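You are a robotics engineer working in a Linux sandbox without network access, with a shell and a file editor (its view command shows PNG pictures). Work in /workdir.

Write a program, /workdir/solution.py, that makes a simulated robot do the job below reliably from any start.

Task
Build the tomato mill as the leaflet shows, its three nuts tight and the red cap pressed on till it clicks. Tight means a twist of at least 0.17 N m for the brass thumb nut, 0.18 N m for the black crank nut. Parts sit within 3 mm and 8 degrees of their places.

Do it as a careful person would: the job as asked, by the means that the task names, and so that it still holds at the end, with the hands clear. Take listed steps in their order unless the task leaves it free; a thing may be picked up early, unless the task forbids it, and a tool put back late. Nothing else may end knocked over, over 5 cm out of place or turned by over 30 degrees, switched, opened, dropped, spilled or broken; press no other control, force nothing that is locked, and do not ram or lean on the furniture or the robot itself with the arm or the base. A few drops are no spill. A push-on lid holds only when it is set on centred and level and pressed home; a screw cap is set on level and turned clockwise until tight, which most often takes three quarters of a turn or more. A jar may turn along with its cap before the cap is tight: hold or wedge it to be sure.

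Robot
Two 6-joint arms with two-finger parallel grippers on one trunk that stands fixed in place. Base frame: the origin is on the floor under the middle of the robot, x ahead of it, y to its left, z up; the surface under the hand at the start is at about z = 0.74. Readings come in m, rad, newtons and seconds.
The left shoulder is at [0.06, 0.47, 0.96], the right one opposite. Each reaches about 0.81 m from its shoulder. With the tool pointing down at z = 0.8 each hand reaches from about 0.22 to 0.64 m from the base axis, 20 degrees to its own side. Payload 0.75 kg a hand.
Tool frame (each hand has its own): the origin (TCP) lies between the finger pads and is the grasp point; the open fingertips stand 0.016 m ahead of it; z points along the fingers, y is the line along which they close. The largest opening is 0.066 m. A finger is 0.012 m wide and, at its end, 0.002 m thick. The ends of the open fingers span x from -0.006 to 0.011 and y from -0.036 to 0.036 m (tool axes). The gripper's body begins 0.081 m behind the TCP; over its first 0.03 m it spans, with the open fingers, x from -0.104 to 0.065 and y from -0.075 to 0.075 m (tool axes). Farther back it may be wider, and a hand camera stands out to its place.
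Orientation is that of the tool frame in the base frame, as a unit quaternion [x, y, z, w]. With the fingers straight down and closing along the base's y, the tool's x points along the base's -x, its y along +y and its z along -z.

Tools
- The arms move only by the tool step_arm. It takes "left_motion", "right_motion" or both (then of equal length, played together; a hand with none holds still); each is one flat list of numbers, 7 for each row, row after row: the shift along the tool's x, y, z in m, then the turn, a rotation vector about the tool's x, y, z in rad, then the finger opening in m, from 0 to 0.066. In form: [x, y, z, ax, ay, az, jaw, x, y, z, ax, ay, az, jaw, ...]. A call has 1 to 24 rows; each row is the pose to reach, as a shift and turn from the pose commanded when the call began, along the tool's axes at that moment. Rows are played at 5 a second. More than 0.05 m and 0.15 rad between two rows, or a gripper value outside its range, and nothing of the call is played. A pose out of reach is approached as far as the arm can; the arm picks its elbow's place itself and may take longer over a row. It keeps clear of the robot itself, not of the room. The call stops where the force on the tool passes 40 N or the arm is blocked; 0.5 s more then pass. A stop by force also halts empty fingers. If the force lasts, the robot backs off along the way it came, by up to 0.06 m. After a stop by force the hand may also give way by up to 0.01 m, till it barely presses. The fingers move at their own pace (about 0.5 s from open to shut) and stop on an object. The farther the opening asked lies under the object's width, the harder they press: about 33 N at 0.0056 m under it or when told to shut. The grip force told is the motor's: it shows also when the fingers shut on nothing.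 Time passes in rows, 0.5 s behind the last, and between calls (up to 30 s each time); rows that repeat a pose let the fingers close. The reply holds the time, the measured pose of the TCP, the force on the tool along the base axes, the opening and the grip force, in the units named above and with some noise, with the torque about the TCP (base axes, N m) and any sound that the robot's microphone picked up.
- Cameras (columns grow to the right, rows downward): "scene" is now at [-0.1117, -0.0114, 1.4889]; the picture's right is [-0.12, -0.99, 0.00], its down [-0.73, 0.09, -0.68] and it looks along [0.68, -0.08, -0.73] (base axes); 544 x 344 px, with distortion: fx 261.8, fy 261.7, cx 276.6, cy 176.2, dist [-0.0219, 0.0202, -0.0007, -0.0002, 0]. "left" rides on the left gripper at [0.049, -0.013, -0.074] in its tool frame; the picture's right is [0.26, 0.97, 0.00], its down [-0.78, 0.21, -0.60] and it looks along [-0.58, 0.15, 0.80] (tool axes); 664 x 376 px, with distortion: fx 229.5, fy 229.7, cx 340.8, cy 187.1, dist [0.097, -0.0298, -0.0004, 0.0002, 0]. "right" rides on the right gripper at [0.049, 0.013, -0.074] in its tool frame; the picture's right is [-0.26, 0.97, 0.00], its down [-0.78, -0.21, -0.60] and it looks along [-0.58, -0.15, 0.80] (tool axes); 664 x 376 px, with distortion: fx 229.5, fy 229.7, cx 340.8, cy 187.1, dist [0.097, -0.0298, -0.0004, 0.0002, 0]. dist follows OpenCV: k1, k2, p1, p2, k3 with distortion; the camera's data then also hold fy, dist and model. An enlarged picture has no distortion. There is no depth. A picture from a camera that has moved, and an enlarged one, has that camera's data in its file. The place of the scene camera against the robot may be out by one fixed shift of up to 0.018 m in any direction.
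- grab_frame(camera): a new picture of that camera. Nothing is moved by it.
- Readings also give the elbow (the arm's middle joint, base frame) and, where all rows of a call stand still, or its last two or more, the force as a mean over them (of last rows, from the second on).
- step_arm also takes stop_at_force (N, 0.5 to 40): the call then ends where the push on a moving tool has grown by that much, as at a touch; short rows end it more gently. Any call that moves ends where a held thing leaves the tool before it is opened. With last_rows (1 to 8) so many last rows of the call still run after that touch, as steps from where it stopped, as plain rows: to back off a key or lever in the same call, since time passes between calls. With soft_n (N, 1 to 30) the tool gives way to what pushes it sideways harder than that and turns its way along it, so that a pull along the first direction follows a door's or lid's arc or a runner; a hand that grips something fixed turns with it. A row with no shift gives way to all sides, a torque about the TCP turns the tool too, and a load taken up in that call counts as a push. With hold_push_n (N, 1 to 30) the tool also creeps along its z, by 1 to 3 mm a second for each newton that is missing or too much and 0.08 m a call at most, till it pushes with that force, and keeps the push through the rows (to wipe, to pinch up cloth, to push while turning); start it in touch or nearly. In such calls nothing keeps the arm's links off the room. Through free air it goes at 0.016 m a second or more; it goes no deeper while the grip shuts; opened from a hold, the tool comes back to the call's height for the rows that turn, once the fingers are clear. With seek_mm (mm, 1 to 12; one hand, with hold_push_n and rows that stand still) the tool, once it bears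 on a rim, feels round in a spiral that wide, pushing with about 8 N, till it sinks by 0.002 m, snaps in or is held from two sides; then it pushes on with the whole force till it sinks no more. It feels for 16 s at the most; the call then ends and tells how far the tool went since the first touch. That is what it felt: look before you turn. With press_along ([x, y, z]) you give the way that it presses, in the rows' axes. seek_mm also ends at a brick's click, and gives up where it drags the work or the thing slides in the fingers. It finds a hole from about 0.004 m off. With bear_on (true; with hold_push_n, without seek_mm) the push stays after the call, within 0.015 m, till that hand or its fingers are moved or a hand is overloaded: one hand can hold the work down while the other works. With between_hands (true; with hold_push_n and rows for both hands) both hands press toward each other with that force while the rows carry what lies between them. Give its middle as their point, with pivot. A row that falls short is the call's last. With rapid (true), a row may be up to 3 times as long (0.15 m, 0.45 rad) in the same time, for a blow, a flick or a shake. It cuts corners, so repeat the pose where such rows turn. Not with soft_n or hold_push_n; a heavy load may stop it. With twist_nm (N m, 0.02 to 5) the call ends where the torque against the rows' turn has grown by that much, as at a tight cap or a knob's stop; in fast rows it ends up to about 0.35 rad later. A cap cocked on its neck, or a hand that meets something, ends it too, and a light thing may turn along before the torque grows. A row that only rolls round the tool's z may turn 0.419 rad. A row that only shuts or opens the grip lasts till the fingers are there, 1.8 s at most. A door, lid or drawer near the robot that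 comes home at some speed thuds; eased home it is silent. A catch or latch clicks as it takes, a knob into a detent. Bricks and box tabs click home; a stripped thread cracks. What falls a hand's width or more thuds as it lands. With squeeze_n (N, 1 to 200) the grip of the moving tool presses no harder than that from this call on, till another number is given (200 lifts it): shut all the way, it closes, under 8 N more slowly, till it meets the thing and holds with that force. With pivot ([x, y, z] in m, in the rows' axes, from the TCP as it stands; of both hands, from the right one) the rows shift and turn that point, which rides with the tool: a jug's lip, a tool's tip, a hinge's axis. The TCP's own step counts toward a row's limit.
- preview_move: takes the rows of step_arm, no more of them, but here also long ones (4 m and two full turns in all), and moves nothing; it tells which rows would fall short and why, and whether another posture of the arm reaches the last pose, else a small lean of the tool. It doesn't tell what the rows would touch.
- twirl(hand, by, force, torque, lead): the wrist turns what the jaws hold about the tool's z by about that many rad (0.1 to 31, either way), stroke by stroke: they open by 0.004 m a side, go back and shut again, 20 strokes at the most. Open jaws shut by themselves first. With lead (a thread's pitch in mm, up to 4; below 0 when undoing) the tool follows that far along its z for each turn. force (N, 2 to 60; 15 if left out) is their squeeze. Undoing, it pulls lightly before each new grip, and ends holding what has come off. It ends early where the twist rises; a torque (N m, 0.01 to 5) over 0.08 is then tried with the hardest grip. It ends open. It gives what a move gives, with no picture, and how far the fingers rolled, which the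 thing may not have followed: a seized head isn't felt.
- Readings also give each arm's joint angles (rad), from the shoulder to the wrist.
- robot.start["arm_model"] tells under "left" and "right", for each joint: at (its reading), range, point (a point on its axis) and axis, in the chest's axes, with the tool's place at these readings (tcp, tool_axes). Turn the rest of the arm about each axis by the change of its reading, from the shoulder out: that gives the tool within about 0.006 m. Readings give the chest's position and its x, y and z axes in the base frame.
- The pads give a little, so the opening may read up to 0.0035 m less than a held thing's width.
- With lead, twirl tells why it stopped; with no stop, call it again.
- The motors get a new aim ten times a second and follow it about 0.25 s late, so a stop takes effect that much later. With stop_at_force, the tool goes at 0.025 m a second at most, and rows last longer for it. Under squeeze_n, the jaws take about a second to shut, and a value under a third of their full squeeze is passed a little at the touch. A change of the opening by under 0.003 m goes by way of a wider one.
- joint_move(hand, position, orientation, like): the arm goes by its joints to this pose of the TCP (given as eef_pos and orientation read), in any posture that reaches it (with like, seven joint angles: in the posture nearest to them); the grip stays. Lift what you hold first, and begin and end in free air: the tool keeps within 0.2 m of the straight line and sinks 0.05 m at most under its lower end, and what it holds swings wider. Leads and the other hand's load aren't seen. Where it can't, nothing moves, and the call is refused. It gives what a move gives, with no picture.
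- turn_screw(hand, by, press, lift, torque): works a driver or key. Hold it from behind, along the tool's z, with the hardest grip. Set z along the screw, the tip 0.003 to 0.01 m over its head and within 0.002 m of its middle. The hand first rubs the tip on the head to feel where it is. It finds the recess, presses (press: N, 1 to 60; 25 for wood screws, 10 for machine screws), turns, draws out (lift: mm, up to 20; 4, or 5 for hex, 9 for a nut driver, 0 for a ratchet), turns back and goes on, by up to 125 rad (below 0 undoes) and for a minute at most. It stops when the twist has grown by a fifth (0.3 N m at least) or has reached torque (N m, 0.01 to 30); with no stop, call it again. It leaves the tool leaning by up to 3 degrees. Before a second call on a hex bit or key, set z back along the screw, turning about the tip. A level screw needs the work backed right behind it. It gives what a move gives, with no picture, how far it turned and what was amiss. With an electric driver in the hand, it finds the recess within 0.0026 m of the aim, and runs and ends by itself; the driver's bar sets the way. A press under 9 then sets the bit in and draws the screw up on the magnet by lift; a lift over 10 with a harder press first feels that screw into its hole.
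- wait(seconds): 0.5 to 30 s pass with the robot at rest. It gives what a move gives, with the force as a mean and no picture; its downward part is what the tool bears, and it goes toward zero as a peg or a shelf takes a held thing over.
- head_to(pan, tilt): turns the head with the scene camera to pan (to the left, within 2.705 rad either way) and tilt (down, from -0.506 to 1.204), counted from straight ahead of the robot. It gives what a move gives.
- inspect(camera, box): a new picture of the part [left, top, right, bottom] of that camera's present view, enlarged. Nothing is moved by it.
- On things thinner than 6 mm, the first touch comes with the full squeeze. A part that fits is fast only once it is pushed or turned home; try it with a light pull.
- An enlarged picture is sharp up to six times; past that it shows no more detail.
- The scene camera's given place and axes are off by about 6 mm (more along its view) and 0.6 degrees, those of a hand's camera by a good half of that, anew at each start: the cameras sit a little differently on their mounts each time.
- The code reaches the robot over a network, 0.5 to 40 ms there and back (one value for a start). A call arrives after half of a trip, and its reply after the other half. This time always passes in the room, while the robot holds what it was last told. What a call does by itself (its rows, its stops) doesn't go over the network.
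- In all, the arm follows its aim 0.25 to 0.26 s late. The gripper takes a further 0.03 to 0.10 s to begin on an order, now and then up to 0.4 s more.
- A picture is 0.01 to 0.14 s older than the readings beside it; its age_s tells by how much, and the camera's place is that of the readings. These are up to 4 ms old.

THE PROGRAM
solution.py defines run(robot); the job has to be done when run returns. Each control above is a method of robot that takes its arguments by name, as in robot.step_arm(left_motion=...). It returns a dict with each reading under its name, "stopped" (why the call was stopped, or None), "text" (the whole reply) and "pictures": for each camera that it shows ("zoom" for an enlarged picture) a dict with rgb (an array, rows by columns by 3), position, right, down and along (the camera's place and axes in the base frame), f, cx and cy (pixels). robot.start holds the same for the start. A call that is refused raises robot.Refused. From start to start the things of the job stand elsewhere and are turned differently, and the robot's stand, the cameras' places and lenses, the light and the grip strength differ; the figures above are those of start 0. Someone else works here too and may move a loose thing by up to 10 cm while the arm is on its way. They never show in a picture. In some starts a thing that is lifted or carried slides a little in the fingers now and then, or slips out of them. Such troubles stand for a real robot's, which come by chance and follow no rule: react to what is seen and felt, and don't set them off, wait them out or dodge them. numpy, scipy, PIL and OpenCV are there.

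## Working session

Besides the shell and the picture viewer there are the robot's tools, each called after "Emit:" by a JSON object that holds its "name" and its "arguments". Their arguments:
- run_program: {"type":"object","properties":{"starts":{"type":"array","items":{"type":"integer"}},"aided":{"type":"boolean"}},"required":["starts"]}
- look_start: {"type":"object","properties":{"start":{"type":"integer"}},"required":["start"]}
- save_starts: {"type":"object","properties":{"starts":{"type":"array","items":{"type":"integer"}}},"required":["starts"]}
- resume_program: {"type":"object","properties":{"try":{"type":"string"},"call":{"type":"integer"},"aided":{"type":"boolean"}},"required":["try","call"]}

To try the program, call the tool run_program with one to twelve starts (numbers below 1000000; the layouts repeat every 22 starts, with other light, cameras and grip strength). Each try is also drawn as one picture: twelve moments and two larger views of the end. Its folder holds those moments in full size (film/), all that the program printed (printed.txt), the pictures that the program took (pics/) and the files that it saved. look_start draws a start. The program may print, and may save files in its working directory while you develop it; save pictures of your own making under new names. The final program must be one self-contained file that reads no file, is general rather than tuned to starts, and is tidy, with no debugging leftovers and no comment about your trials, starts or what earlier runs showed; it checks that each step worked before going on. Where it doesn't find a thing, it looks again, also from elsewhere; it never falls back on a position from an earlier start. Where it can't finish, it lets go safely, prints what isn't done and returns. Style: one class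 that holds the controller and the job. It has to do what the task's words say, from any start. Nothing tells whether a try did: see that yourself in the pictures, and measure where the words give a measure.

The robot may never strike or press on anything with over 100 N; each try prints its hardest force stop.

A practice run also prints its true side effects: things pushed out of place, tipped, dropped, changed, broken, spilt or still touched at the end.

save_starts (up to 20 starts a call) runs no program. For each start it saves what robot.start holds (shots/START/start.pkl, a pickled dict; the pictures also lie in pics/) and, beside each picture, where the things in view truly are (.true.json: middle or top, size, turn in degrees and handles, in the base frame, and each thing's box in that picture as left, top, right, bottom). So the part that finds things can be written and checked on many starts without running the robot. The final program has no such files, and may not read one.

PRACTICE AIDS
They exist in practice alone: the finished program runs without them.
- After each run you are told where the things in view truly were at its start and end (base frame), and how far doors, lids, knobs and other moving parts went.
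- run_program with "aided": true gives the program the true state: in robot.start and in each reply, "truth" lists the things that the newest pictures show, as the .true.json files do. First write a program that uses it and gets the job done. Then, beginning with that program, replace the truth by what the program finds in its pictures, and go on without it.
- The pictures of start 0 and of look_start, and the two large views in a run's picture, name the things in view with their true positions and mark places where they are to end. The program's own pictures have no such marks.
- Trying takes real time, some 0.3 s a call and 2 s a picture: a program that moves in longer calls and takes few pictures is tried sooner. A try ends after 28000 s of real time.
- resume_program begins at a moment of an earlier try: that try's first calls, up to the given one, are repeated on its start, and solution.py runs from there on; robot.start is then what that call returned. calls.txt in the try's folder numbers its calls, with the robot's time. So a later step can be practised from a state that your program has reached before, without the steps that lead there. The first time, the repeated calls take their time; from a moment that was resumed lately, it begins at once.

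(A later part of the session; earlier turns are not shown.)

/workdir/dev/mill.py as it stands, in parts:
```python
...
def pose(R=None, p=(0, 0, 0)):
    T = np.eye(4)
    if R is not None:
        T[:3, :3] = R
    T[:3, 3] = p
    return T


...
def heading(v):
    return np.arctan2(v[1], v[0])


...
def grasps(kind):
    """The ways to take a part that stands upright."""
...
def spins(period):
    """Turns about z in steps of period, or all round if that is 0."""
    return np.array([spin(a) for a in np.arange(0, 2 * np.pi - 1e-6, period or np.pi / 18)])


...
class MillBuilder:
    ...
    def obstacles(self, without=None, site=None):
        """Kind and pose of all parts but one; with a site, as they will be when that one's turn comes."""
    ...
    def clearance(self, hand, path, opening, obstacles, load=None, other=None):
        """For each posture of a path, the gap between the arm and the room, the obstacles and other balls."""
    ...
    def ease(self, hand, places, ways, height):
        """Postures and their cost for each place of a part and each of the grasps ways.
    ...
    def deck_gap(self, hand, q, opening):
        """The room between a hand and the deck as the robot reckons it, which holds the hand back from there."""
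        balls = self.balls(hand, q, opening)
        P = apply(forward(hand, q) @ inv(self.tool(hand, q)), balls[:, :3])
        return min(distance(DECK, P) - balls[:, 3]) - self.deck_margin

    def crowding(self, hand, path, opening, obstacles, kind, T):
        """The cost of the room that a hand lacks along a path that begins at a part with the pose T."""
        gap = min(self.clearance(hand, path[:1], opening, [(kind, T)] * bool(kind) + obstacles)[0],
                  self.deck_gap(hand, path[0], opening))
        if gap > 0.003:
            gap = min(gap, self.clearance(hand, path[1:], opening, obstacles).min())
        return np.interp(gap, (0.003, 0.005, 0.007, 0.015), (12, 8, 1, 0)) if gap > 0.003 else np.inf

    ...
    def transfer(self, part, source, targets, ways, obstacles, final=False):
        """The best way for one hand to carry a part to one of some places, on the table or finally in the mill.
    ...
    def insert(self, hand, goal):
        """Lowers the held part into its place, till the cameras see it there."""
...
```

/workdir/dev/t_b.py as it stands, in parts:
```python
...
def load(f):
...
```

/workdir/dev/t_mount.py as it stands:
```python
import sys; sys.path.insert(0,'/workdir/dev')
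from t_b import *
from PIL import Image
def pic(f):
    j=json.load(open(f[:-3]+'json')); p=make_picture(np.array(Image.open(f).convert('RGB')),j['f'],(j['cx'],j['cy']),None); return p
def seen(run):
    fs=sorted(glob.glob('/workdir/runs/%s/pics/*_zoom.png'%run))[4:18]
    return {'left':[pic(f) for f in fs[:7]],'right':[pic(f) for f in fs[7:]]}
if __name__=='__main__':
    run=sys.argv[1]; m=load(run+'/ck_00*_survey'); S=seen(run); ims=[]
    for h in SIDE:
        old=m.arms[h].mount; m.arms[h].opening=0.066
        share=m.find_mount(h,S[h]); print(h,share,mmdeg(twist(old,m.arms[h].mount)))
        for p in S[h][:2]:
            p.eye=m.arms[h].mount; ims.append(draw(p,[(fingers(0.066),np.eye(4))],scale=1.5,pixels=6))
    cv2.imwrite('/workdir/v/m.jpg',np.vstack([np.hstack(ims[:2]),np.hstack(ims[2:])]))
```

```bash
cd /workdir; cat > /tmp/dbg1.py <<'EOF'
import sys; sys.path.insert(0,'/workdir/dev')
from t_b import *
for run in ['028_start34','036_start56']:
  m=load(run+'/ck_00*_survey'); b=m.parts['bridge']; print(b.pose)
  for p in m.parts.values(): print(p.name,(p.pose[:3,3]*1000).round(),np.degrees(heading(p.pose[:3,0])).round())
  for hand in SIDE:
    for g in grasps('bridge'):
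        for T in b.pose@spins(np.pi):
            paths,c=m.ease(hand,T,[g],LIFT)
            if np.isfinite(c[0]):
                cr=m.crowding(hand,paths[0],g.opening,m.obstacles(b),'bridge',T)
                print(hand,(g.pose[:3,3]*1000).round(),g.tilt,'%.2f'%g.pose[1,2],'%.1f'%c[0],cr,g.cost,(1000*m.clearance(hand,paths[0],g.opening,[])).round(1),(1000*m.clearance(hand,paths[0],g.opening,m.obstacles(b))).round(1), m.deck_gap(hand,paths[0,0],g.opening))
  print(m.transfer(b,b.pose,b.pose@spins(0),grasps('bridge'),m.obstacles(b)))
EOF
python /tmp/dbg1.py 2>&1 | cut -c1-300; ls runs | grep -E 'start(12|34|56)$'; cat dev/smoke_patch.py; grep -v settle runs/028_start34/log.txt | grep -n -i bridge | head -20
```

```text
[[-0.08 -1.   -0.    0.68]
 [ 1.   -0.08 -0.   -0.15]
 [ 0.   -0.    1.    0.74]
 [ 0.    0.    0.    1.  ]]
stand [421. -59. 740.] 96.0
bowl [284. 146. 740.] 1.0
hopper [ 382. -507.  740.] 166.0
sieve [373. 300. 740.] -0.0
rotor [491. 247. 740.] 8.0
bridge [ 675. -145.  740.] 94.0
first brass nut [541. -93. 740.] -0.0
second brass nut [278. 309. 740.] -1.0
crank [ 509. -260.  740.] -170.0
black nut [ 303. -146.  740.] -0.0
grip [ 582. -212.  740.] -0.0
cap [ 493. -323.  740.] -0.0
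None
[[ 0.13 -0.99  0.    0.24]
 [ 0.99  0.13  0.   -0.06]
 [-0.    0.    1.    0.74]
 [ 0.    0.    0.    1.  ]]
stand [422. -60. 740.] 96.0
bowl [285. 146. 740.] 0.0
hopper [ 383. -506.  740.] 166.0
sieve [374. 299. 740.] -0.0
rotor [493. 247. 740.] 8.0
bridge [242. -55. 740.] 83.0
first brass nut [542. -94. 740.] -0.0
second brass nut [279. 309. 740.] -1.0
crank [ 509. -260.  740.] -170.0
black nut [ 304. -146.  740.] -0.0
grip [ 583. -212.  740.] -0.0
cap [ 494. -323.  740.] -0.0
left [-40.   0.  18.] 0.0 0.00 2.5 inf 1.173611111111111 [ 2.1 16.4  9.9] [ 2.1 16.4  9.9] 0.0035330488944860057
left [-40.   0.  18.] 0.0 0.00 0.0 9.069005752255421 1.173611111111111 [ 4.5 19.8 16.7] [ 4.5 19.8 16.7] 0.007451772314642461
left [-41.   0.  19.] 0.15 0.00 0.0 10.405293324021248 1.2073611111111109 [ 3.8 21.9 16.3] [ 3.8 21.9 16.3] 0.006278283055478965
left [-41.   0.  19.] 0.3 0.00 0.0 inf 1.308611111111111 [ 0.4 23.9 17.6] [ 0.4 23.9 17.6] 0.0026671955646900983
left [-43.   0.  20.] 0.45 0.00 0.3 inf 1.477361111111111 [ 2.2 21.9 18.9] [ 2.2 21.9 18.9] 0.0034569589068739063
left [-44.   0.  20.] 0.6 0.00 0.8 inf 1.713611111111111 [ 1.8 21.7 17.2] [-4.8 21.7 17.2] 0.004179038201902367
left [-45.   0.  19.] 0.7 0.00 0.9 inf 1.9086111111111108 [ 2.3 21.9 18.1] [-15.7  21.9  18.1] 0.004883368697019789
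left [-47.   0.  19.] 0.8 0.00 1.0 inf 2.133611111111111 [ 3.5 20.9 12.6] [-21.7  20.9  12.6] 0.0065694784500254936
left [-48.   0.  18.] 0.9 0.00 4.2 inf 2.388611111111111 [ 4.6 14.3  6.7] [-22.   14.2   2.7] 0.008151276577038666
left [-36.   0.  17.] -0.2 0.00 0.6 inf 1.233611111111111 [-1.8 15.9 11.7] [-1.8 15.9 11.7] 0.001289187698897313
left [-36.   0.  17.] -0.2 0.00 0.0 inf 1.233611111111111 [-1.7 16.6 11.9] [-1.7 16.6 11.9] 0.0017092410134686023
left [-0.  0. 18.] 0.0 0.00 0.7 10.706064072571664 0.17361111111111113 [ 3.6 16.6 15. ] [ 3.6 16.6 15. ] 0.007646148005263546
left [-0.  0. 18.] 0.0 0.00 0.0 10.499357482606975 0.17361111111111113 [ 3.8 16.6 14.7] [ 3.8 16.6 14.7] 0.007208284543317687
left [-1.  0. 19.] 0.15 0.00 1.9 10.936373395175238 0.20736111111111113 [ 3.5 14.9 14. ] [ 3.5 14.9 14. ] 0.006798731533863798
left [-1.  0. 19.] 0.15 0.00 0.0 10.683430904985205 0.20736111111111113 [ 3.7 18.5 15.4] [ 3.7 18.5 15.4] 0.006461958447314135
left [-1.  0. 19.] 0.3 0.00 0.0 inf 0.30861111111111117 [ 0.3 18.9 12.5] [ 0.3 18.9 12.5] 0.002819866590261914
left [-3.  0. 20.] 0.45 0.00 0.2 inf 0.4773611111111111 [-2.8 17.  13.8] [-2.8 17.  13.8] -0.0011553220157794883
left [-4.  0. 20.] 0.6 0.00 0.6 inf 0.7136111111111112 [-1.2 18.9 15. ] [-1.2 18.9 15. ] 0.0007970640393697029
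left [-5.  0. 19.] 0.7 0.00 0.9 inf 0.908611111111111 [-2.7 19.  13.1] [-2.7 19.  13.1] 0.00010518209628084061
left [-7.  0. 19.] 0.8 0.00 0.9 inf 1.1336111111111113 [-1.6 17.5 12.4] [-1.6 17.5 12.4] 0.0017734772045400063
left [-8.  0. 18.] 0.9 0.00 1.6 inf 1.3886111111111112 [-0.5 14.2  4.2] [-3.6 14.2  4.2] 0.0033857738436802324
left [ 4.  0. 17.] -0.2 0.00 0.4 inf 0.23361111111111116 [-1.6 18.2 12.7] [-1.6 18.2 12.7] 0.001103573367853398
left [25.  0. 18.] 0.0 0.00 0.7 9.791494611231721 0.0 [ 4.1 18.2 16.6] [ 4.1 18.2 16.6] 0.007518992922895388
left [25.  0. 18.] 0.0 0.00 0.2 11.459263514148255 0.0 [ 3.3 16.4 11.5] [ 3.3 16.4 11.5] 0.0042703759415037386
left [24.  0. 19.] 0.15 0.00 0.9 10.736610484524967 0.03375 [ 3.6 16.1 15.3] [ 3.6 16.1 15.3] 0.006917165355086034
left [24.  0. 19.] 0.15 0.00 0.0 10.869347897757908 0.03375 [ 3.6 16.4 12.5] [ 3.6 16.4 12.5] 0.005874952920354402
left [24.  0. 19.] 0.3 0.00 0.0 inf 0.135 [ 0.2 17.6 12.2] [ 0.2 17.6 12.2] 0.002920903221622765
left [22.  0. 20.] 0.45 0.00 0.1 inf 0.30375 [-5.6 17.  10.6] [-5.6 17.  10.6] -0.003075563951610779
left [21.  0. 20.] 0.6 0.00 0.5 inf 0.54 [-4.3 15.7 11.8] [-4.3 15.7 11.8] -0.002117146164093988
left [20.  0. 19.] 0.7 0.00 0.8 inf 0.7349999999999999 [-3.3 16.3 12.5] [-3.3 16.3 12.5] -0.0008003185987002911
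left [18.  0. 19.] 0.8 0.00 0.9 inf 0.9600000000000002 [-4.7 16.4 10.7] [-4.7 16.4 10.7] -0.001242710911763075
left [17.  0. 18.] 0.9 0.00 1.3 inf 1.215 [-3.6 14.1  4.1] [-3.6 14.1  4.1] 0.00037947053630017855
left [29.  0. 17.] -0.2 0.00 0.4 inf 0.06000000000000001 [-0.4 21.3 15.9] [-0.4 21.3 15.9] 0.0009905732376093304
left [60.  0. 18.] 0.0 0.00 0.6 8.6203013070429 0.34027777777777785 [ 4.7 22.6 16.8] [ 4.7 22.6 16.8] 0.0073437160973907215
left [59.  0. 19.] 0.15 0.00 0.8 10.472899417416983 0.37402777777777785 [ 3.8 20.6 15.4] [ 3.8 20.6 15.4] 0.006734601764095364
left [59.  0. 19.] 0.15 0.00 0.5 inf 0.37402777777777785 [ 0.2 14.8  8.1] [ 0.2 14.8  8.1] 0.0017060358076555855
left [59.  0. 19.] 0.3 0.00 0.9 inf 0.47527777777777785 [ 0.3 18.6 12.3] [ 0.3 18.6 12.3] 0.0036114171359209616
left [59.  0. 19.] 0.3 0.00 0.0 inf 0.47527777777777785 [ 0.1 14.   9.2] [ 0.1 14.   9.2] 0.0030682278298505153
left [57.  0. 20.] 0.45 0.00 0.0 inf 0.6440277777777779 [-5.7 13.9  7.2] [-5.7 13.9  7.2] -0.002967606264885999
left [56.  0. 20.] 0.6 0.00 0.3 inf 0.8802777777777779 [-8.7 11.3  7.4] [-8.7 11.3  7.4] -0.0061906632513721435
left [55.  0. 19.] 0.7 0.00 0.7 inf 1.0752777777777778 [-7.7 11.9  8.1] [-7.7 11.9  8.1] -0.004941742816225849
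left [53.  0. 19.] 0.8 0.00 0.9 inf 1.300277777777778 [-8.5 12.   8.7] [-8.5 12.   8.7] -0.005431563173531314
left [52.  0. 18.] 0.9 0.00 1.0 inf 1.555277777777778 [-8.1 12.1  3.9] [-8.1 12.1  3.9] -0.0038649177368899187
left [52.  0. 17.] 1.0 0.00 5.9 inf 1.840277777777778 [-7.1  4.6 -5. ] [-7.1  4.6 -5. ] -0.0023376750488938577
left [64.  0. 17.] -0.2 0.00 0.3 10.204835503531307 0.40027777777777784 [ 3.9 25.8 17.5] [ 3.9 25.8 17.5] 0.004853106855051263
left [-0.  0. 18.] 0.0 0.00 0.7 10.606201858186148 1.6736111111111112 [ 3.7 19.5 16.5] [ 3.7 19.5 16.5] 0.007646148005263546
left [-0.  0. 18.] 0.0 0.00 0.0 10.408408721972107 1.6736111111111112 [ 3.8 19.2 16.5] [ 3.8 19.2 16.5] 0.007652661280204824
left [-1.  0. 19.] 0.15 0.00 1.9 10.936373395175238 1.707361111111111 [ 3.5 17.4 15.2] [ 3.5 17.4 15.2] 0.007049962987372497
left [-1.  0. 19.] 0.15 0.00 0.0 10.683430904985205 1.707361111111111 [ 3.7 21.2 15.7] [ 3.7 21.2 15.7] 0.006461958447314135
left [-1.  0. 19.] 0.3 0.00 0.0 inf 1.8086111111111112 [ 0.3 23.3 17. ] [ 0.3 23.3 17. ] 0.002819866590261914
left [-3.  0. 20.] 0.45 0.00 0.2 inf 1.9773611111111111 [-2.8 21.3 18.3] [-2.8 21.3 18.3] -0.0011553220157794883
left [-4.  0. 20.] 0.6 0.00 0.6 inf 2.213611111111111 [-1.2 21.5 16.7] [-1.2 21.5 16.7] 0.0007970640393697029
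left [-5.  0. 19.] 0.7 0.00 0.9 inf 2.408611111111111 [-2.7 21.3 17.5] [-2.7 21.3 17.5] 0.00010518209628084061
left [-7.  0. 19.] 0.8 0.00 0.9 inf 2.6336111111111116 [-1.6 20.8 12.4] [-1.6 20.8 12.4] 0.0017734772045400063
left [-8.  0. 18.] 0.9 0.00 1.6 inf 2.8886111111111115 [-0.5 14.2  4.2] [-3.6 14.2  4.2] 0.0033857738436802324
left [ 4.  0. 17.] -0.2 0.00 0.4 inf 1.7336111111111112 [-1.6 22.6 17.2] [-1.6 22.6 17.2] 0.001103573367853398
left [25.  0. 18.] 0.0 0.00 0.7 9.689641078342781 1.5 [ 4.2 22.6 16.6] [ 4.2 22.6 16.6] 0.007518992922895388
left [25.  0. 18.] 0.0 0.00 0.2 11.369870062432819 1.5 [ 3.3 16.4 16. ] [ 3.3 16.4 16. ] 0.007161936427185448
left [24.  0. 19.] 0.15 0.00 0.9 10.736610484524967 1.53375 [ 3.6 20.6 15.3] [ 3.6 20.6 15.3] 0.006917165355086034
left [24.  0. 19.] 0.15 0.00 0.0 10.869347897757908 1.53375 [ 3.6 18.4 15.2] [ 3.6 18.4 15.2] 0.006580075617533724
left [24.  0. 19.] 0.3 0.00 0.0 inf 1.635 [ 0.2 20.1 13.8] [ 0.2 20.1 13.8] 0.002920903221622765
left [22.  0. 20.] 0.45 0.00 0.1 inf 1.80375 [-5.6 18.1 15.1] [-5.6 18.1 15.1] -0.003075563951610779
left [21.  0. 20.] 0.6 0.00 0.5 inf 2.04 [-4.3 20.2 16. ] [-4.3 20.2 16. ] -0.002117146164093988
left [20.  0. 19.] 0.7 0.00 0.8 inf 2.235 [-3.3 18.9 14.4] [-3.3 18.9 14.4] -0.0008003185987002911
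left [18.  0. 19.] 0.8 0.00 0.9 inf 2.46 [-4.7 18.5 12.3] [-4.7 18.5 12.3] -0.001242710911763075
left [17.  0. 18.] 0.9 0.00 1.3 inf 2.715 [-3.6 14.1  4.1] [-3.6 14.1  4.1] 0.00037947053630017855
left [29.  0. 17.] -0.2 0.00 0.4 inf 1.56 [-0.4 25.8 17.4] [-0.4 25.8 17.4] 0.0009905732376093304
left [45.  0. 18.] 0.0 0.00 0.6 8.992402037798142 1.6111111111111112 [ 4.5 25.2 17.3] [ 4.5 25.2 17.3] 0.007418408957898707
left [45.  0. 18.] 0.0 0.00 6.4 inf 1.6111111111111112 [ 2.9 16.3 13.4] [ 2.9 16.3 13.4] 0.006397904374054029
left [44.  0. 19.] 0.15 0.00 0.8 10.58364491274273 1.644861111111111 [ 3.7 23.1 16. ] [ 3.7 23.1 16. ] 0.006812378829566105
left [44.  0. 19.] 0.15 0.00 0.0 11.024869614031552 1.644861111111111 [ 3.5 18.3 14.5] [ 3.5 18.3 14.5] 0.0066759991922378395
left [44.  0. 19.] 0.3 0.00 1.3 inf 1.7461111111111112 [ 0.3 21.1 14.7] [ 0.3 21.1 14.7] 0.003691395744690366
left [44.  0. 19.] 0.3 0.00 0.0 inf 1.7461111111111112 [ 0.2 17.6 12.1] [ 0.2 17.6 12.1] 0.003004366852719446
left [42.  0. 20.] 0.45 0.00 0.1 inf 1.9148611111111111 [-5.6 16.9 12.6] [-5.6 16.9 12.6] -0.0030153398931366112
left [41.  0. 20.] 0.6 0.00 0.4 inf 2.151111111111111 [-6.8 17.7 13.8] [-6.8 17.7 13.8] -0.004444827066565306
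left [40.  0. 19.] 0.7 0.00 0.7 inf 2.346111111111111 [-5.8 18.3 12.8] [-5.8 18.3 12.8] -0.003170936969762685
left [38.  0. 19.] 0.8 0.00 0.9 inf 2.5711111111111116 [-7.3 17.3 12.2] [-7.3 17.3 12.2] -0.003660980218015044
left [37.  0. 18.] 0.9 0.00 1.2 inf 2.8261111111111115 [-6.2 14.   4. ] [-6.2 14.   4. ] -0.0020410399128134157
left [37.  0. 17.] 1.0 0.00 7.9 inf 3.111111111111111 [-5.2  4.6 -3.3] [-5.2  4.6 -3.3] -0.0005261142671900828
left [49.  0. 17.] -0.2 0.00 0.3 inf 1.6711111111111112 [ 2.1 26.1 19.6] [ 2.1 26.1 19.6] 0.00313471215878293
left [-0.  1. 19.] 0.0 -0.12 1.2 inf 2.0 [-2.1 12.9 10.9] [-2.1 12.9 10.9] 0.000619049514143836
left [-0.  1. 19.] 0.0 -0.12 0.0 inf 2.0 [-0.3 31.8 22.3] [-0.3 31.8 22.3] 0.01611835973863586
left [-1.  1. 19.] 0.15 -0.12 1.4 inf 2.03375 [-4.8 10.2 10.1] [-4.8 10.2 10.1] -0.001019274981838388
left [-1.  1. 19.] 0.15 -0.12 0.0 inf 2.03375 [-4.9 34.  23.7] [-4.9 34.  23.7] 0.013906393081077897
left [-1.  1. 19.] 0.3 -0.11 0.0 inf 2.135 [-6.7 32.9 24.5] [-6.7 32.9 24.5] 0.009828135635577842
left [-3.  1. 20.] 0.45 -0.11 0.1 inf 2.30375 [-6.5 32.6 23.5] [-6.5 32.6 23.5] 0.010761708473593826
left [-4.  1. 19.] 0.6 -0.10 0.3 inf 2.54 [-6.5 33.9 24.6] [-6.5 33.9 24.6] 0.01124745099421158
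left [-5.  1. 19.] 0.7 -0.09 0.5 inf 2.735 [-6.5 32.8 25.1] [-6.5 29.  25.1] 0.012253045351927463
left [-7.  1. 19.] 0.8 -0.08 0.6 inf 2.96 [-6.3 27.6 19.1] [-6.3 21.4 19.1] 0.012724011712227493
left [-8.  1. 18.] 0.9 -0.07 0.8 inf 3.215 [-6.2 21.  10.9] [-6.2 13.  10.9] 0.013075776725240837
left [-8.  1. 17.] 1.0 -0.06 1.9 inf 3.5 [-6.2 14.4  9.5] [-6.2  1.3  5.9] 0.013250129181491446
left [ 4.  1. 18.] -0.2 -0.12 0.8 inf 2.06 [-8.6 11.   7.6] [-8.6 11.   7.6] -0.006263732541918795
left [-0. -1. 19.] 0.0 0.12 0.6 inf 2.0 [-0.4 32.1 22.3] [-0.4 32.1 22.3] 0.01600696704249184
left [-0. -1. 19.] 0.0 0.12 0.0 inf 2.0 [-2.1 12.9 10.6] [-2.1 12.9 10.6] 0.000521589563683437
left [-1. -1. 19.] 0.15 0.12 0.0 inf 2.03375 [-4.3 10.4 10.3] [-4.3 10.4 10.3] -0.0016528489361111584
left [-1. -1. 19.] 0.3 0.11 0.0 inf 2.135 [-7.7 11.8  7. ] [-7.7 11.8  7. ] -0.005766203081614115
left [-3. -1. 20.] 0.45 0.11 0.5 inf 2.30375 [-13.5  10.9   8.9] [-13.5  10.9   8.9] -0.01169416894209828
left [-4. -1. 19.] 0.6 0.10 1.3 inf 2.54 [-11.2   9.5  10.5] [-11.2   9.5  10.5] -0.009187669944416485
left [-5. -1. 19.] 0.7 0.09 1.5 inf 2.735 [-10.8  11.8   7.6] [-10.8  11.8   7.6] -0.008427293024175095
left [-7. -1. 19.] 0.8 0.08 2.2 inf 2.96 [-12.2  12.2   4.6] [-12.2  12.2   4.6] -0.008609990299153839
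left [ 4. -1. 18.] -0.2 0.12 0.3 inf 2.06 [-1.9 32.7 22.7] [-1.9 32.7 22.7] 0.010622607493280159
left [ 4. -1. 18.] -0.2 0.12 1.2 inf 2.06 [-8.8  7.6  7.3] [-8.8  7.6  7.3] -0.005591768744693456
right [-40.   0.  18.] 0.0 0.00 0.0 inf 1.173611111111111 [ 1.8 17.4  9.6] [ 1.8 17.4  9.6] 0.0001306044242551192
right [-41.   0.  19.] 0.15 0.00 0.1 inf 1.2073611111111109 [ 0.4 15.7  8.6] [ 0.4 15.7  8.6] -0.0007714763792609951
right [-41.   0.  19.] 0.3 0.00 0.7 inf 1.308611111111111 [-0.9 12.   7.6] [-0.9 12.   7.6] -0.0016607610400160748
right [-43.   0.  20.] 0.45 0.00 1.7 inf 1.477361111111111 [-4.3  5.1  6.6] [-4.3  5.1  6.6] -0.0034321398152575696
right [-36.   0.  17.] -0.2 0.00 0.0 inf 1.233611111111111 [-0.4 15.6 11.4] [-0.4 15.6 11.4] 0.00023485627977783228
right [-36.   0.  17.] -0.2 0.00 2.0 inf 1.233611111111111 [-0.4 16.4 13.2] [-0.4 16.4 13.2] 0.0004974482106907688
right [-0.  0. 18.] 0.0 0.00 0.0 7.476668119971344 0.17361111111111113 [ 5.9 17.9 14.7] [ 5.9 17.9 14.7] 0.005149523394293902
right [-0.  0. 18.] 0.0 0.00 7.0 9.509259429705617 0.17361111111111113 [ 5.8 17.9 14.4] [ 5.8 17.9 14.4] 0.0042453702851471915
right [-1.  0. 19.] 0.15 0.00 0.0 9.510091004899488 0.20736111111111113 [ 5.  16.3 13.7] [ 5.  16.3 13.7] 0.004244954497550256
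right [-1.  0. 19.] 0.3 0.00 0.4 inf 0.30861111111111117 [ 1.5 12.  12.8] [ 1.5 12.  12.8] 0.0021080164775397906
right [-3.  0. 20.] 0.45 0.00 1.4 inf 0.4773611111111111 [-4.3  8.7  8.5] [-4.3  8.7  8.5] -0.003491864799329821
right [-4.  0. 20.] 0.6 0.00 2.4 inf 0.7136111111111112 [-12.4   6.6   2. ] [-12.4   6.6   2. ] -0.011177605681701439
right [ 4.  0. 17.] -0.2 0.00 0.0 inf 0.23361111111111116 [-0.3 17.9 13.3] [-0.3 17.9 13.3] 0.0004179290992194643
right [ 4.  0. 17.] -0.2 0.00 1.1 inf 0.23361111111111116 [-0.4 13.1 12.6] [-0.4 13.1 12.6] 0.0003426411812374056
right [25.  0. 18.] 0.0 0.00 0.0 4.880632570245387 0.0 [ 5.9 18.  17.9] [ 5.9 18.  17.9] 0.00653976127225188
right [25.  0. 18.] 0.0 0.00 5.7 inf 0.0 [ 3.  17.9 11.2] [ 3.  17.9 11.2] 0.001102462337990921
right [24.  0. 19.] 0.15 0.00 0.0 8.03027703171373 0.03375 [ 5.  16.4 16.7] [ 5.  16.4 16.7] 0.00565280697027372
right [24.  0. 19.] 0.3 0.00 0.3 inf 0.135 [ 1.6 13.9 13.5] [ 1.6 13.9 13.5] 0.00218228858479587
right [22.  0. 20.] 0.45 0.00 1.1 inf 0.30375 [-4.3 11.9  8.6] [-4.3 11.9  8.6] -0.003515309832696308
right [21.  0. 20.] 0.6 0.00 1.9 inf 0.54 [-12.4   7.4   4.8] [-12.4   7.4   4.8] -0.011087080024976922
right [29.  0. 17.] -0.2 0.00 0.0 inf 0.06000000000000001 [-0.3 21.1 15.7] [-0.3 21.1 15.7] 0.0005331234860309767
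right [29.  0. 17.] -0.2 0.00 1.0 inf 0.06000000000000001 [-0.4 13.1  9.4] [-0.4 13.1  9.4] -0.0004817557493799656
right [60.  0. 18.] 0.0 0.00 0.0 4.683181353864125 0.34027777777777785 [ 5.9 22.4 18. ] [ 5.9 22.4 18. ] 0.006691589821288716
right [60.  0. 18.] 0.0 0.00 3.5 inf 0.34027777777777785 [-1.5 14.9  6.7] [-1.5 14.9  6.7] -0.0032984017825629834
right [59.  0. 19.] 0.15 0.00 0.0 7.878882053319476 0.37402777777777785 [ 5.  20.3 16.7] [ 5.  20.3 16.7] 0.005795039316621634
right [59.  0. 19.] 0.3 0.00 0.1 inf 0.47527777777777785 [ 1.6 18.4 13.6] [ 1.6 18.4 13.6] 0.002298962443278
right [57.  0. 20.] 0.45 0.00 0.8 inf 0.6440277777777779 [-4.3 16.4 10.6] [-4.3 16.4 10.6] -0.003501935179778911
right [56.  0. 20.] 0.6 0.00 1.8 inf 0.8802777777777779 [-10.    7.4   9.3] [-10.    7.4   9.3] -0.009448219221257478
right [55.  0. 19.] 0.7 0.00 8.6 inf 1.0752777777777778 [-11.1   4.5   8.4] [-11.1   4.5   8.4] -0.009588366465820494
right [64.  0. 17.] -0.2 0.00 0.0 11.74589973440866 0.40027777777777784 [ 3.9 25.6 18.7] [ 3.9 25.6 18.7] 0.0031270501327956704
right [64.  0. 17.] -0.2 0.00 1.0 inf 0.40027777777777784 [-3.7 12.2  4.9] [-3.7 12.2  4.9] -0.0048960510569484765
right [-0.  0. 18.] 0.0 0.00 0.0 5.004689359101961 1.6736111111111112 [ 5.9 19.2 17.9] [ 5.9 19.2 17.9] 0.006432672706797275
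right [-0.  0. 18.] 0.0 0.00 7.0 5.04591633673372 1.6736111111111112 [ 5.8 18.8 17.9] [ 5.8 18.8 17.9] 0.0065013928258300805
right [-1.  0. 19.] 0.15 0.00 0.0 8.091592342805278 1.707361111111111 [ 5.  17.1 16.6] [ 5.  17.1 16.6] 0.005553930960724444
right [-1.  0. 19.] 0.3 0.00 0.4 inf 1.8086111111111112 [ 1.5 15.1 13.5] [ 1.5 15.1 13.5] 0.0021080164775397906
right [-3.  0. 20.] 0.45 0.00 1.4 inf 1.9773611111111111 [-4.3 13.2  8.5] [-4.3 13.2  8.5] -0.003491864799329821
right [-4.  0. 20.] 0.6 0.00 2.4 inf 2.213611111111111 [-12.4   7.4   6. ] [-12.4   7.4   6. ] -0.011177605681701439
right [ 4.  0. 17.] -0.2 0.00 0.0 inf 1.7336111111111112 [-0.3 22.4 17. ] [-0.3 22.4 17. ] 0.0004179290992194643
right [ 4.  0. 17.] -0.2 0.00 1.1 inf 1.7336111111111112 [-0.4 15.7 13.2] [-0.4 15.7 13.2] 0.0003426411812374056
right [25.  0. 18.] 0.0 0.00 0.0 4.880632570245387 1.5 [ 5.9 22.4 18. ] [ 5.9 22.4 18. ] 0.00653976127225188
right [25.  0. 18.] 0.0 0.00 5.7 6.095618752063784 1.5 [ 5.8 17.9 15.6] [ 5.8 17.9 15.6] 0.005544108927981776
right [24.  0. 19.] 0.15 0.00 0.0 8.03027703171373 1.53375 [ 5.  20.3 16.7] [ 5.  20.3 16.7] 0.00565280697027372
right [24.  0. 19.] 0.3 0.00 0.3 inf 1.635 [ 1.6 18.3 13.5] [ 1.6 18.3 13.5] 0.00218228858479587
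right [22.  0. 20.] 0.45 0.00 1.1 inf 1.80375 [-4.3 16.4 10.6] [-4.3 16.4 10.6] -0.003515309832696308
right [21.  0. 20.] 0.6 0.00 1.9 inf 2.04 [-12.4   7.4   9.2] [-12.4   7.4   9.2] -0.011087080024976922
right [29.  0. 17.] -0.2 0.00 0.0 inf 1.56 [-0.3 25.6 18.7] [-0.3 25.6 18.7] 0.0005331234860309767
right [29.  0. 17.] -0.2 0.00 1.0 inf 1.56 [-0.4 13.1 13.1] [-0.4 13.1 13.1] 0.0002504150843443279
right [45.  0. 18.] 0.0 0.00 0.0 4.771188995712423 1.6111111111111112 [ 5.9 25.  18. ] [ 5.9 25.  18. ] 0.006626265066646223
right [45.  0. 18.] 0.0 0.00 4.5 11.942085807052825 1.6111111111111112 [ 4.9 17.9 13.1] [ 4.9 17.9 13.1] 0.0030289570964735875
right [44.  0. 19.] 0.15 0.00 0.0 7.95689482673488 1.644861111111111 [ 5.  22.9 16.7] [ 5.  22.9 16.7] 0.005733597495183777
right [44.  0. 19.] 0.3 0.00 0.2 inf 1.7461111111111112 [ 1.6 20.9 14.5] [ 1.6 20.9 14.5] 0.002247404279411961
right [42.  0. 20.] 0.45 0.00 0.9 inf 1.9148611111111111 [-4.3 18.1 13.2] [-4.3 18.1 13.2] -0.0035141817006680695
right [41.  0. 20.] 0.6 0.00 1.9 inf 2.151111111111111 [-11.9   7.8  11.9] [-11.9   7.8  11.9] -0.011071368652179489
right [49.  0. 17.] -0.2 0.00 0.0 inf 1.6711111111111112 [ 2.  27.3 19.4] [ 2.  27.3 19.4] 0.0012531546789619078
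right [49.  0. 17.] -0.2 0.00 1.0 inf 1.6711111111111112 [-0.5 13.1 11.3] [-0.5 13.1 11.3] -0.00027462444496571727
right [-0.  1. 19.] 0.0 -0.12 0.0 inf 2.0 [-0.7 14.  10.6] [-0.7 14.  10.6] -0.0009587353448918994
right [-0.  1. 19.] 0.0 -0.12 1.0 0.9875460767526288 2.0 [ 7.1 31.5 23.8] [ 7.1 31.5 23.8] 0.01494262778914325
right [-1.  1. 19.] 0.15 -0.12 0.0 inf 2.03375 [-2.7 11.6  9.9] [-2.7 11.6  9.9] -0.0025212634889444216
right [-1.  1. 19.] 0.15 -0.12 1.3 inf 2.03375 [ 2.6 33.6 23.4] [ 2.6 33.6 23.4] 0.013036143904746736
right [-1.  1. 19.] 0.3 -0.11 0.7 inf 2.135 [-6.6  6.8  8. ] [-6.6  6.8  8. ] -0.006519695636894015
right [-1.  1. 19.] 0.3 -0.11 4.0 inf 2.135 [ 1.  32.6 24.3] [ 1.  32.6 24.3] 0.009227016881769426
right [-3.  1. 20.] 0.45 -0.11 5.7 inf 2.30375 [ 1.6 33.9 24.9] [ 1.6 33.9 24.9] 0.0077928238566331446
right [ 4.  1. 18.] -0.2 -0.12 0.0 inf 2.06 [-7.3 10.8  8.9] [-7.3 10.8  8.9] -0.006923735328795629
right [ 4.  1. 18.] -0.2 -0.12 0.5 8.017765303770163 2.06 [ 5.  27.7 18.7] [ 5.  27.7 18.7] 0.008431200911657957
right [-0. -1. 19.] 0.0 0.12 0.0 0.9696662211777695 2.0 [ 7.2 31.8 23.8] [ 7.2 31.8 23.8] 0.014872774427608385
right [-1. -1. 19.] 0.15 0.12 0.0 inf 2.03375 [ 2.3 29.4 21.5] [ 2.3 29.4 21.5] 0.01296471239182774
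right [-1. -1. 19.] 0.3 0.11 0.2 inf 2.135 [ 0.  26.9 17.9] [ 0.  26.9 17.9] 0.009118906056452283
right [-3. -1. 20.] 0.45 0.11 0.7 inf 2.30375 [-0.  22.1 14.3] [-0.  22.1 14.3] 0.003503311177001326
right [-4. -1. 19.] 0.6 0.10 1.2 inf 2.54 [-5.8 13.5 12.1] [-5.8 13.5 12.1] -0.004331867937545349
right [-5. -1. 19.] 0.7 0.09 4.1 inf 2.735 [-8.7 11.  10.7] [-8.7 11.  10.7] -0.006715521638826507
right [ 4. -1. 18.] -0.2 0.12 0.0 5.067354777317339 2.06 [ 5.8 32.4 24.1] [ 5.8 32.4 24.1] 0.00842371319060288
Transfer(cost=np.float64(3.959369553233053), hand='right', grasp=Grasp(pose=array([[-1.  ,  0.  ,  0.  ,  0.  ],
       [ 0.  ,  0.99,  0.12, -0.  ],
       [-0.  ,  0.12, -0.99,  0.02],
       [ 0.  ,  0.  ,  0.  ,  1.  ]]), width=0.024, opening=0.036000000000000004, tilt=0.0, final=False, cost=2.0), turn=array([[ 1.,  0.,  0., -0.],
       [ 0.,  1.,  0.,  0.],
       [ 0.,  0.,  1.,  0.],
       [ 0.,  0.,  0.,  1.]]))
011_start12
022_start12
023_start12
024_start12
027_start34
028_start34
029_start34
030_start34
036_start56
5:  67   96.9   move_aside bridge [370.7 -39.4 739.9]
10:  73  112.2       see r stand 1.00/108 ; NO bridge 0.43/101 0.2 0.4 -2.6 0 0.2 0.1; brass 0.73/51 0.4 0.1 -1 0 0 -0; grip 1.00/51 
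21:  92  133.0   move_aside bridge [370.7 -39.5 740. ]
33: 112  161.0   move_aside bridge [370.7 -39.5 740. ]
35: 112  161.0   move_aside bridge [370.7 -39.5 740. ]
39: 118  170.5     see r stand 0.90/630 ; bridge 0.61/70 ; crank 0.90/61 0.5 -1 -0.4 0 0 0; brass 0.55/38 -1.2 0.5 -0.7 0 0 0; grip 0.76/37 3.2 -3.3 -1.6 0 0 -0; cap 0.73/15 1.7 -3.4 -1.2 -0 -0 -0
45: 146  200.4     see r stand 0.97/175 ; hopper 0.94/126 -0.3 -2.1 -0.7 0.1 0.1 -0; bridge 0.67/128 0.5 -0.4 1.1 0.1 -0.1 -0.1; crank 0.92/92 ; brass 0.62/42 -1.7 0.8 0.5 0 0 0; grip 0.74/38 2 -1.4 -1.2 0 0 0; cap 0.80/15 0.8 -1.6 -0.6 -0 -0 -0
49: 162  216.9   move_aside bridge [380.5 -45.6 740. ]
51: 162  216.9   move_aside bridge [380.5 -45.6 740. ]
53: 162  216.9   move_aside bridge [380.5 -45.6 740. ]
59: 170  231.0       see l stand 0.94/103 -0.9 -0.6 0 0 0.1 0; bridge 0.60/30 ; bowl 0.90/176 ; sieve 0.88/74 ; brass 0.91/35 1.6 4.4 -2.9 -0 0 0
141: 366  511.6       see l stand 0.97/36 -0.7 4 0 0 0 -0.1; bridge 0.52/107 -2.2 -0.3 -2.5 0.2 0.2 -0.2; rotor 0.93/187 
162: 426  604.5 mount bridge
163: 426  604.5   fetch bridge
164: 426  604.5     move_aside bridge [380.8 -46.2 740. ]
169: 434  619.7         see r NO bridge 0.31/88 ; NO brass 0.39/23 -0.4 0.1 -1 -0 -0 0.1; grip 0.97/63 
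176: 449  638.4     move_aside bridge [380.8 -46.2 740. ]
181: 455  644.5         see r NO bridge 0.41/79 -2 -1.3 -0.6 -0 0.1 -0.1; brass 0.55/31 2.3 -4.2 0.8 -0.1 -0.1 0; grip 0.98/52 
188: 470  663.4     move_aside bridge [380.8 -46.2 740. ]
197: 484  675.5 mount bridge
```

```bash
cd /workdir; cat dev/replay.py | head -60; for r in 030_start34 036_start37 036_start45 036_start60; do echo $r; done | OMP_NUM_THREADS=1 timeout 300 xargs -P2 -I{} sh -c 'python dev/replay.py {} 2>&1 | tail -15 | cut -c1-200 > /tmp/rep_{}.txt'; tail -n 15 /tmp/rep_*.txt
```

```text
"""Replays the survey of a saved run offline."""
from t_mount import *
class Replay:
    class Refused(Exception): pass
    def __init__(s,run):
        s.dir='/workdir/runs/'+run; s.tr=pickle.load(open(s.dir+'/trace.pkl','rb')); s.i=0
        s.pics=sorted(glob.glob(s.dir+'/pics/*_zoom.png')); s.j=0
        s.start=dict(s.tr[0][3]); s.start['pictures']={c:s.shot(s.dir+'/pics/000_%s.png'%c) for c in ('scene','left','right')}
    def shot(s,f):
        j=json.load(open(f[:-3]+'json')); j['rgb']=np.array(Image.open(f).convert('RGB')); return j
    def inspect(s,**k):
        s.j+=1; return {'pictures':{'zoom':s.shot(s.pics[s.j-1])}}
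    def nxt(s,**k):
        s.i+=1; return s.tr[s.i-1][3]
    step_arm=joint_move=head_to=nxt
class Rep(MillBuilder):
    def follow(s,hand,corners):
        tr=s.robot.tr
        while 'hand' not in tr[s.robot.i][1]: s.robot.i+=1
        s.read(s.robot.nxt())
    def loosen(s,hand):
        for _ in range(6): s.read(s.robot.nxt())
    def snap(s,*a):
        p=super().snap(*a); s.shots=getattr(s,'shots',[])+[p]; return p
def replay(run):
    m=Rep(Replay(run)); m.survey(); return m
if __name__=='__main__':
    t=time.time(); m=replay(sys.argv[1]); o=load(sys.argv[1]+'/ck_00*_survey'); print(time.time()-t)
    for n,p in m.parts.items(): print(n,None if p.pose is None else mmdeg(twist(o.parts[n].pose,p.pose)))
def shots(run):
    """The survey's pictures, placed by the saved estimate."""
    class Light(Rep):
        def find_furniture(s): s.snap('scene')
        def sorted_out(s,p): return p
        def discover(s,*a): pass
        def find_mount(s,*a): pass
        def lock_on(s,*a): return False
    l=Light(Replay(run)); l.survey(); m=load(run+'/ck_00*_survey')
    return m,[m.placed(p) for p in l.shots]
==> /tmp/rep_030_start34.txt <==
31.036670207977295
stand [-0. -0. -0.  0. -0. -0.]
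bowl [-0.  -0.  -0.   0.  -0.  -0.1]
hopper [  -0.1    0.1   -0.    -0.1    0.1 -180. ]
sieve [-0. -0. -0. -0. -0.  0.]
rotor [-0. -0.  0. -0. -0. 90.]
bridge [-0. -0. -0.  0.  0.  0.]
first brass nut [-0. -0.  0.  0.  0. -0.]
second brass nut [ 0. -0.  0. -0.  0. -0.]
crank [-0.1 -0.  -0.   0.   0.  -0. ]
black nut [ 0.  -0.1  0.   0.  -0.  -0.1]
grip [-0. -0.  0.  0.  0. -0.]
cap [-0.1  0.   0.   0.  -0.   0. ]

==> /tmp/rep_036_start37.txt <==
24.429763793945312
stand [-0.   0.1  0.   0.  -0.   0. ]
bowl [-0.1  0.  -0.   0.   0.  -0. ]
hopper [   0.1    0.1    0.     0.     0.  -121.8]
sieve [-0.1  0.1  0.  -0.   0.   0. ]
rotor [-0.1  0.1  0.  -0.  -0.  -0. ]
bridge [-0.   0.1 -0.  -0.  -0.   0. ]
first brass nut [-0.1  0.   0.  -0.  -0.   0. ]
second brass nut [ 0.   0.1 -0.  -0.   0.   0. ]
crank [-0.   0.1  0.  -0.  -0.  -0. ]
black nut [ 0.2 -0.1 -0.  -0.  -0.   0. ]
grip [-0.   0.2  0.  -0.   0.   0. ]
cap [-0.1  0.1  0.   0.   0.   0. ]

==> /tmp/rep_036_start45.txt <==
29.37883448600769
stand [ 1.1  1.1 -0.   0.  -0.   0.1]
bowl [ 0.6  0.9 -0.  -0.  -0.   0. ]
hopper [   1.5    0.9    0.     0.1   -0.  -179.9]
sieve [0.4 1.  0.  0.  0.  0. ]
rotor [  0.7   1.1  -0.    0.    0.1 -89.9]
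bridge [ 1.1  0.9  0.  -0.  -0.   0.1]
first brass nut [ 1.   1.4  0.  -0.   0.  -0. ]
second brass nut [ 0.5  1.3  0.  -0.   0.   0. ]
crank [ 1.4  1.2 -0.   0.   0.   0.1]
black nut [ 1.6  1.4  0.  -0.  -0.   0. ]
grip [ 0.8  1.3 -0.  -0.  -0.   0. ]
cap [ 1.4  1.5 -0.  -0.  -0.   0. ]

==> /tmp/rep_036_start60.txt <==
30.253448963165283
stand [ 0.  0.  0. -0. -0. -0.]
bowl [ 0.  0.  0.  0. -0.  0.]
hopper [-0.  0.  0.  0.  0. -0.]
sieve [ 0. -0. -0.  0. -0. -0.]
rotor None
bridge [ 0.  0. -0.  0.  0. -0.]
first brass nut [ 0. -0.  0.  0. -0.  0.]
second brass nut [ 0.  0.  0.  0. -0. -0.]
crank [-0.  0. -0.  0. -0.  0.]
black nut [ 0. -0. -0. -0.  0.  0.]
grip [-0. -0.  0.  0. -0. -0.]
cap [-0.  0. -0. -0.  0. -0.]
```

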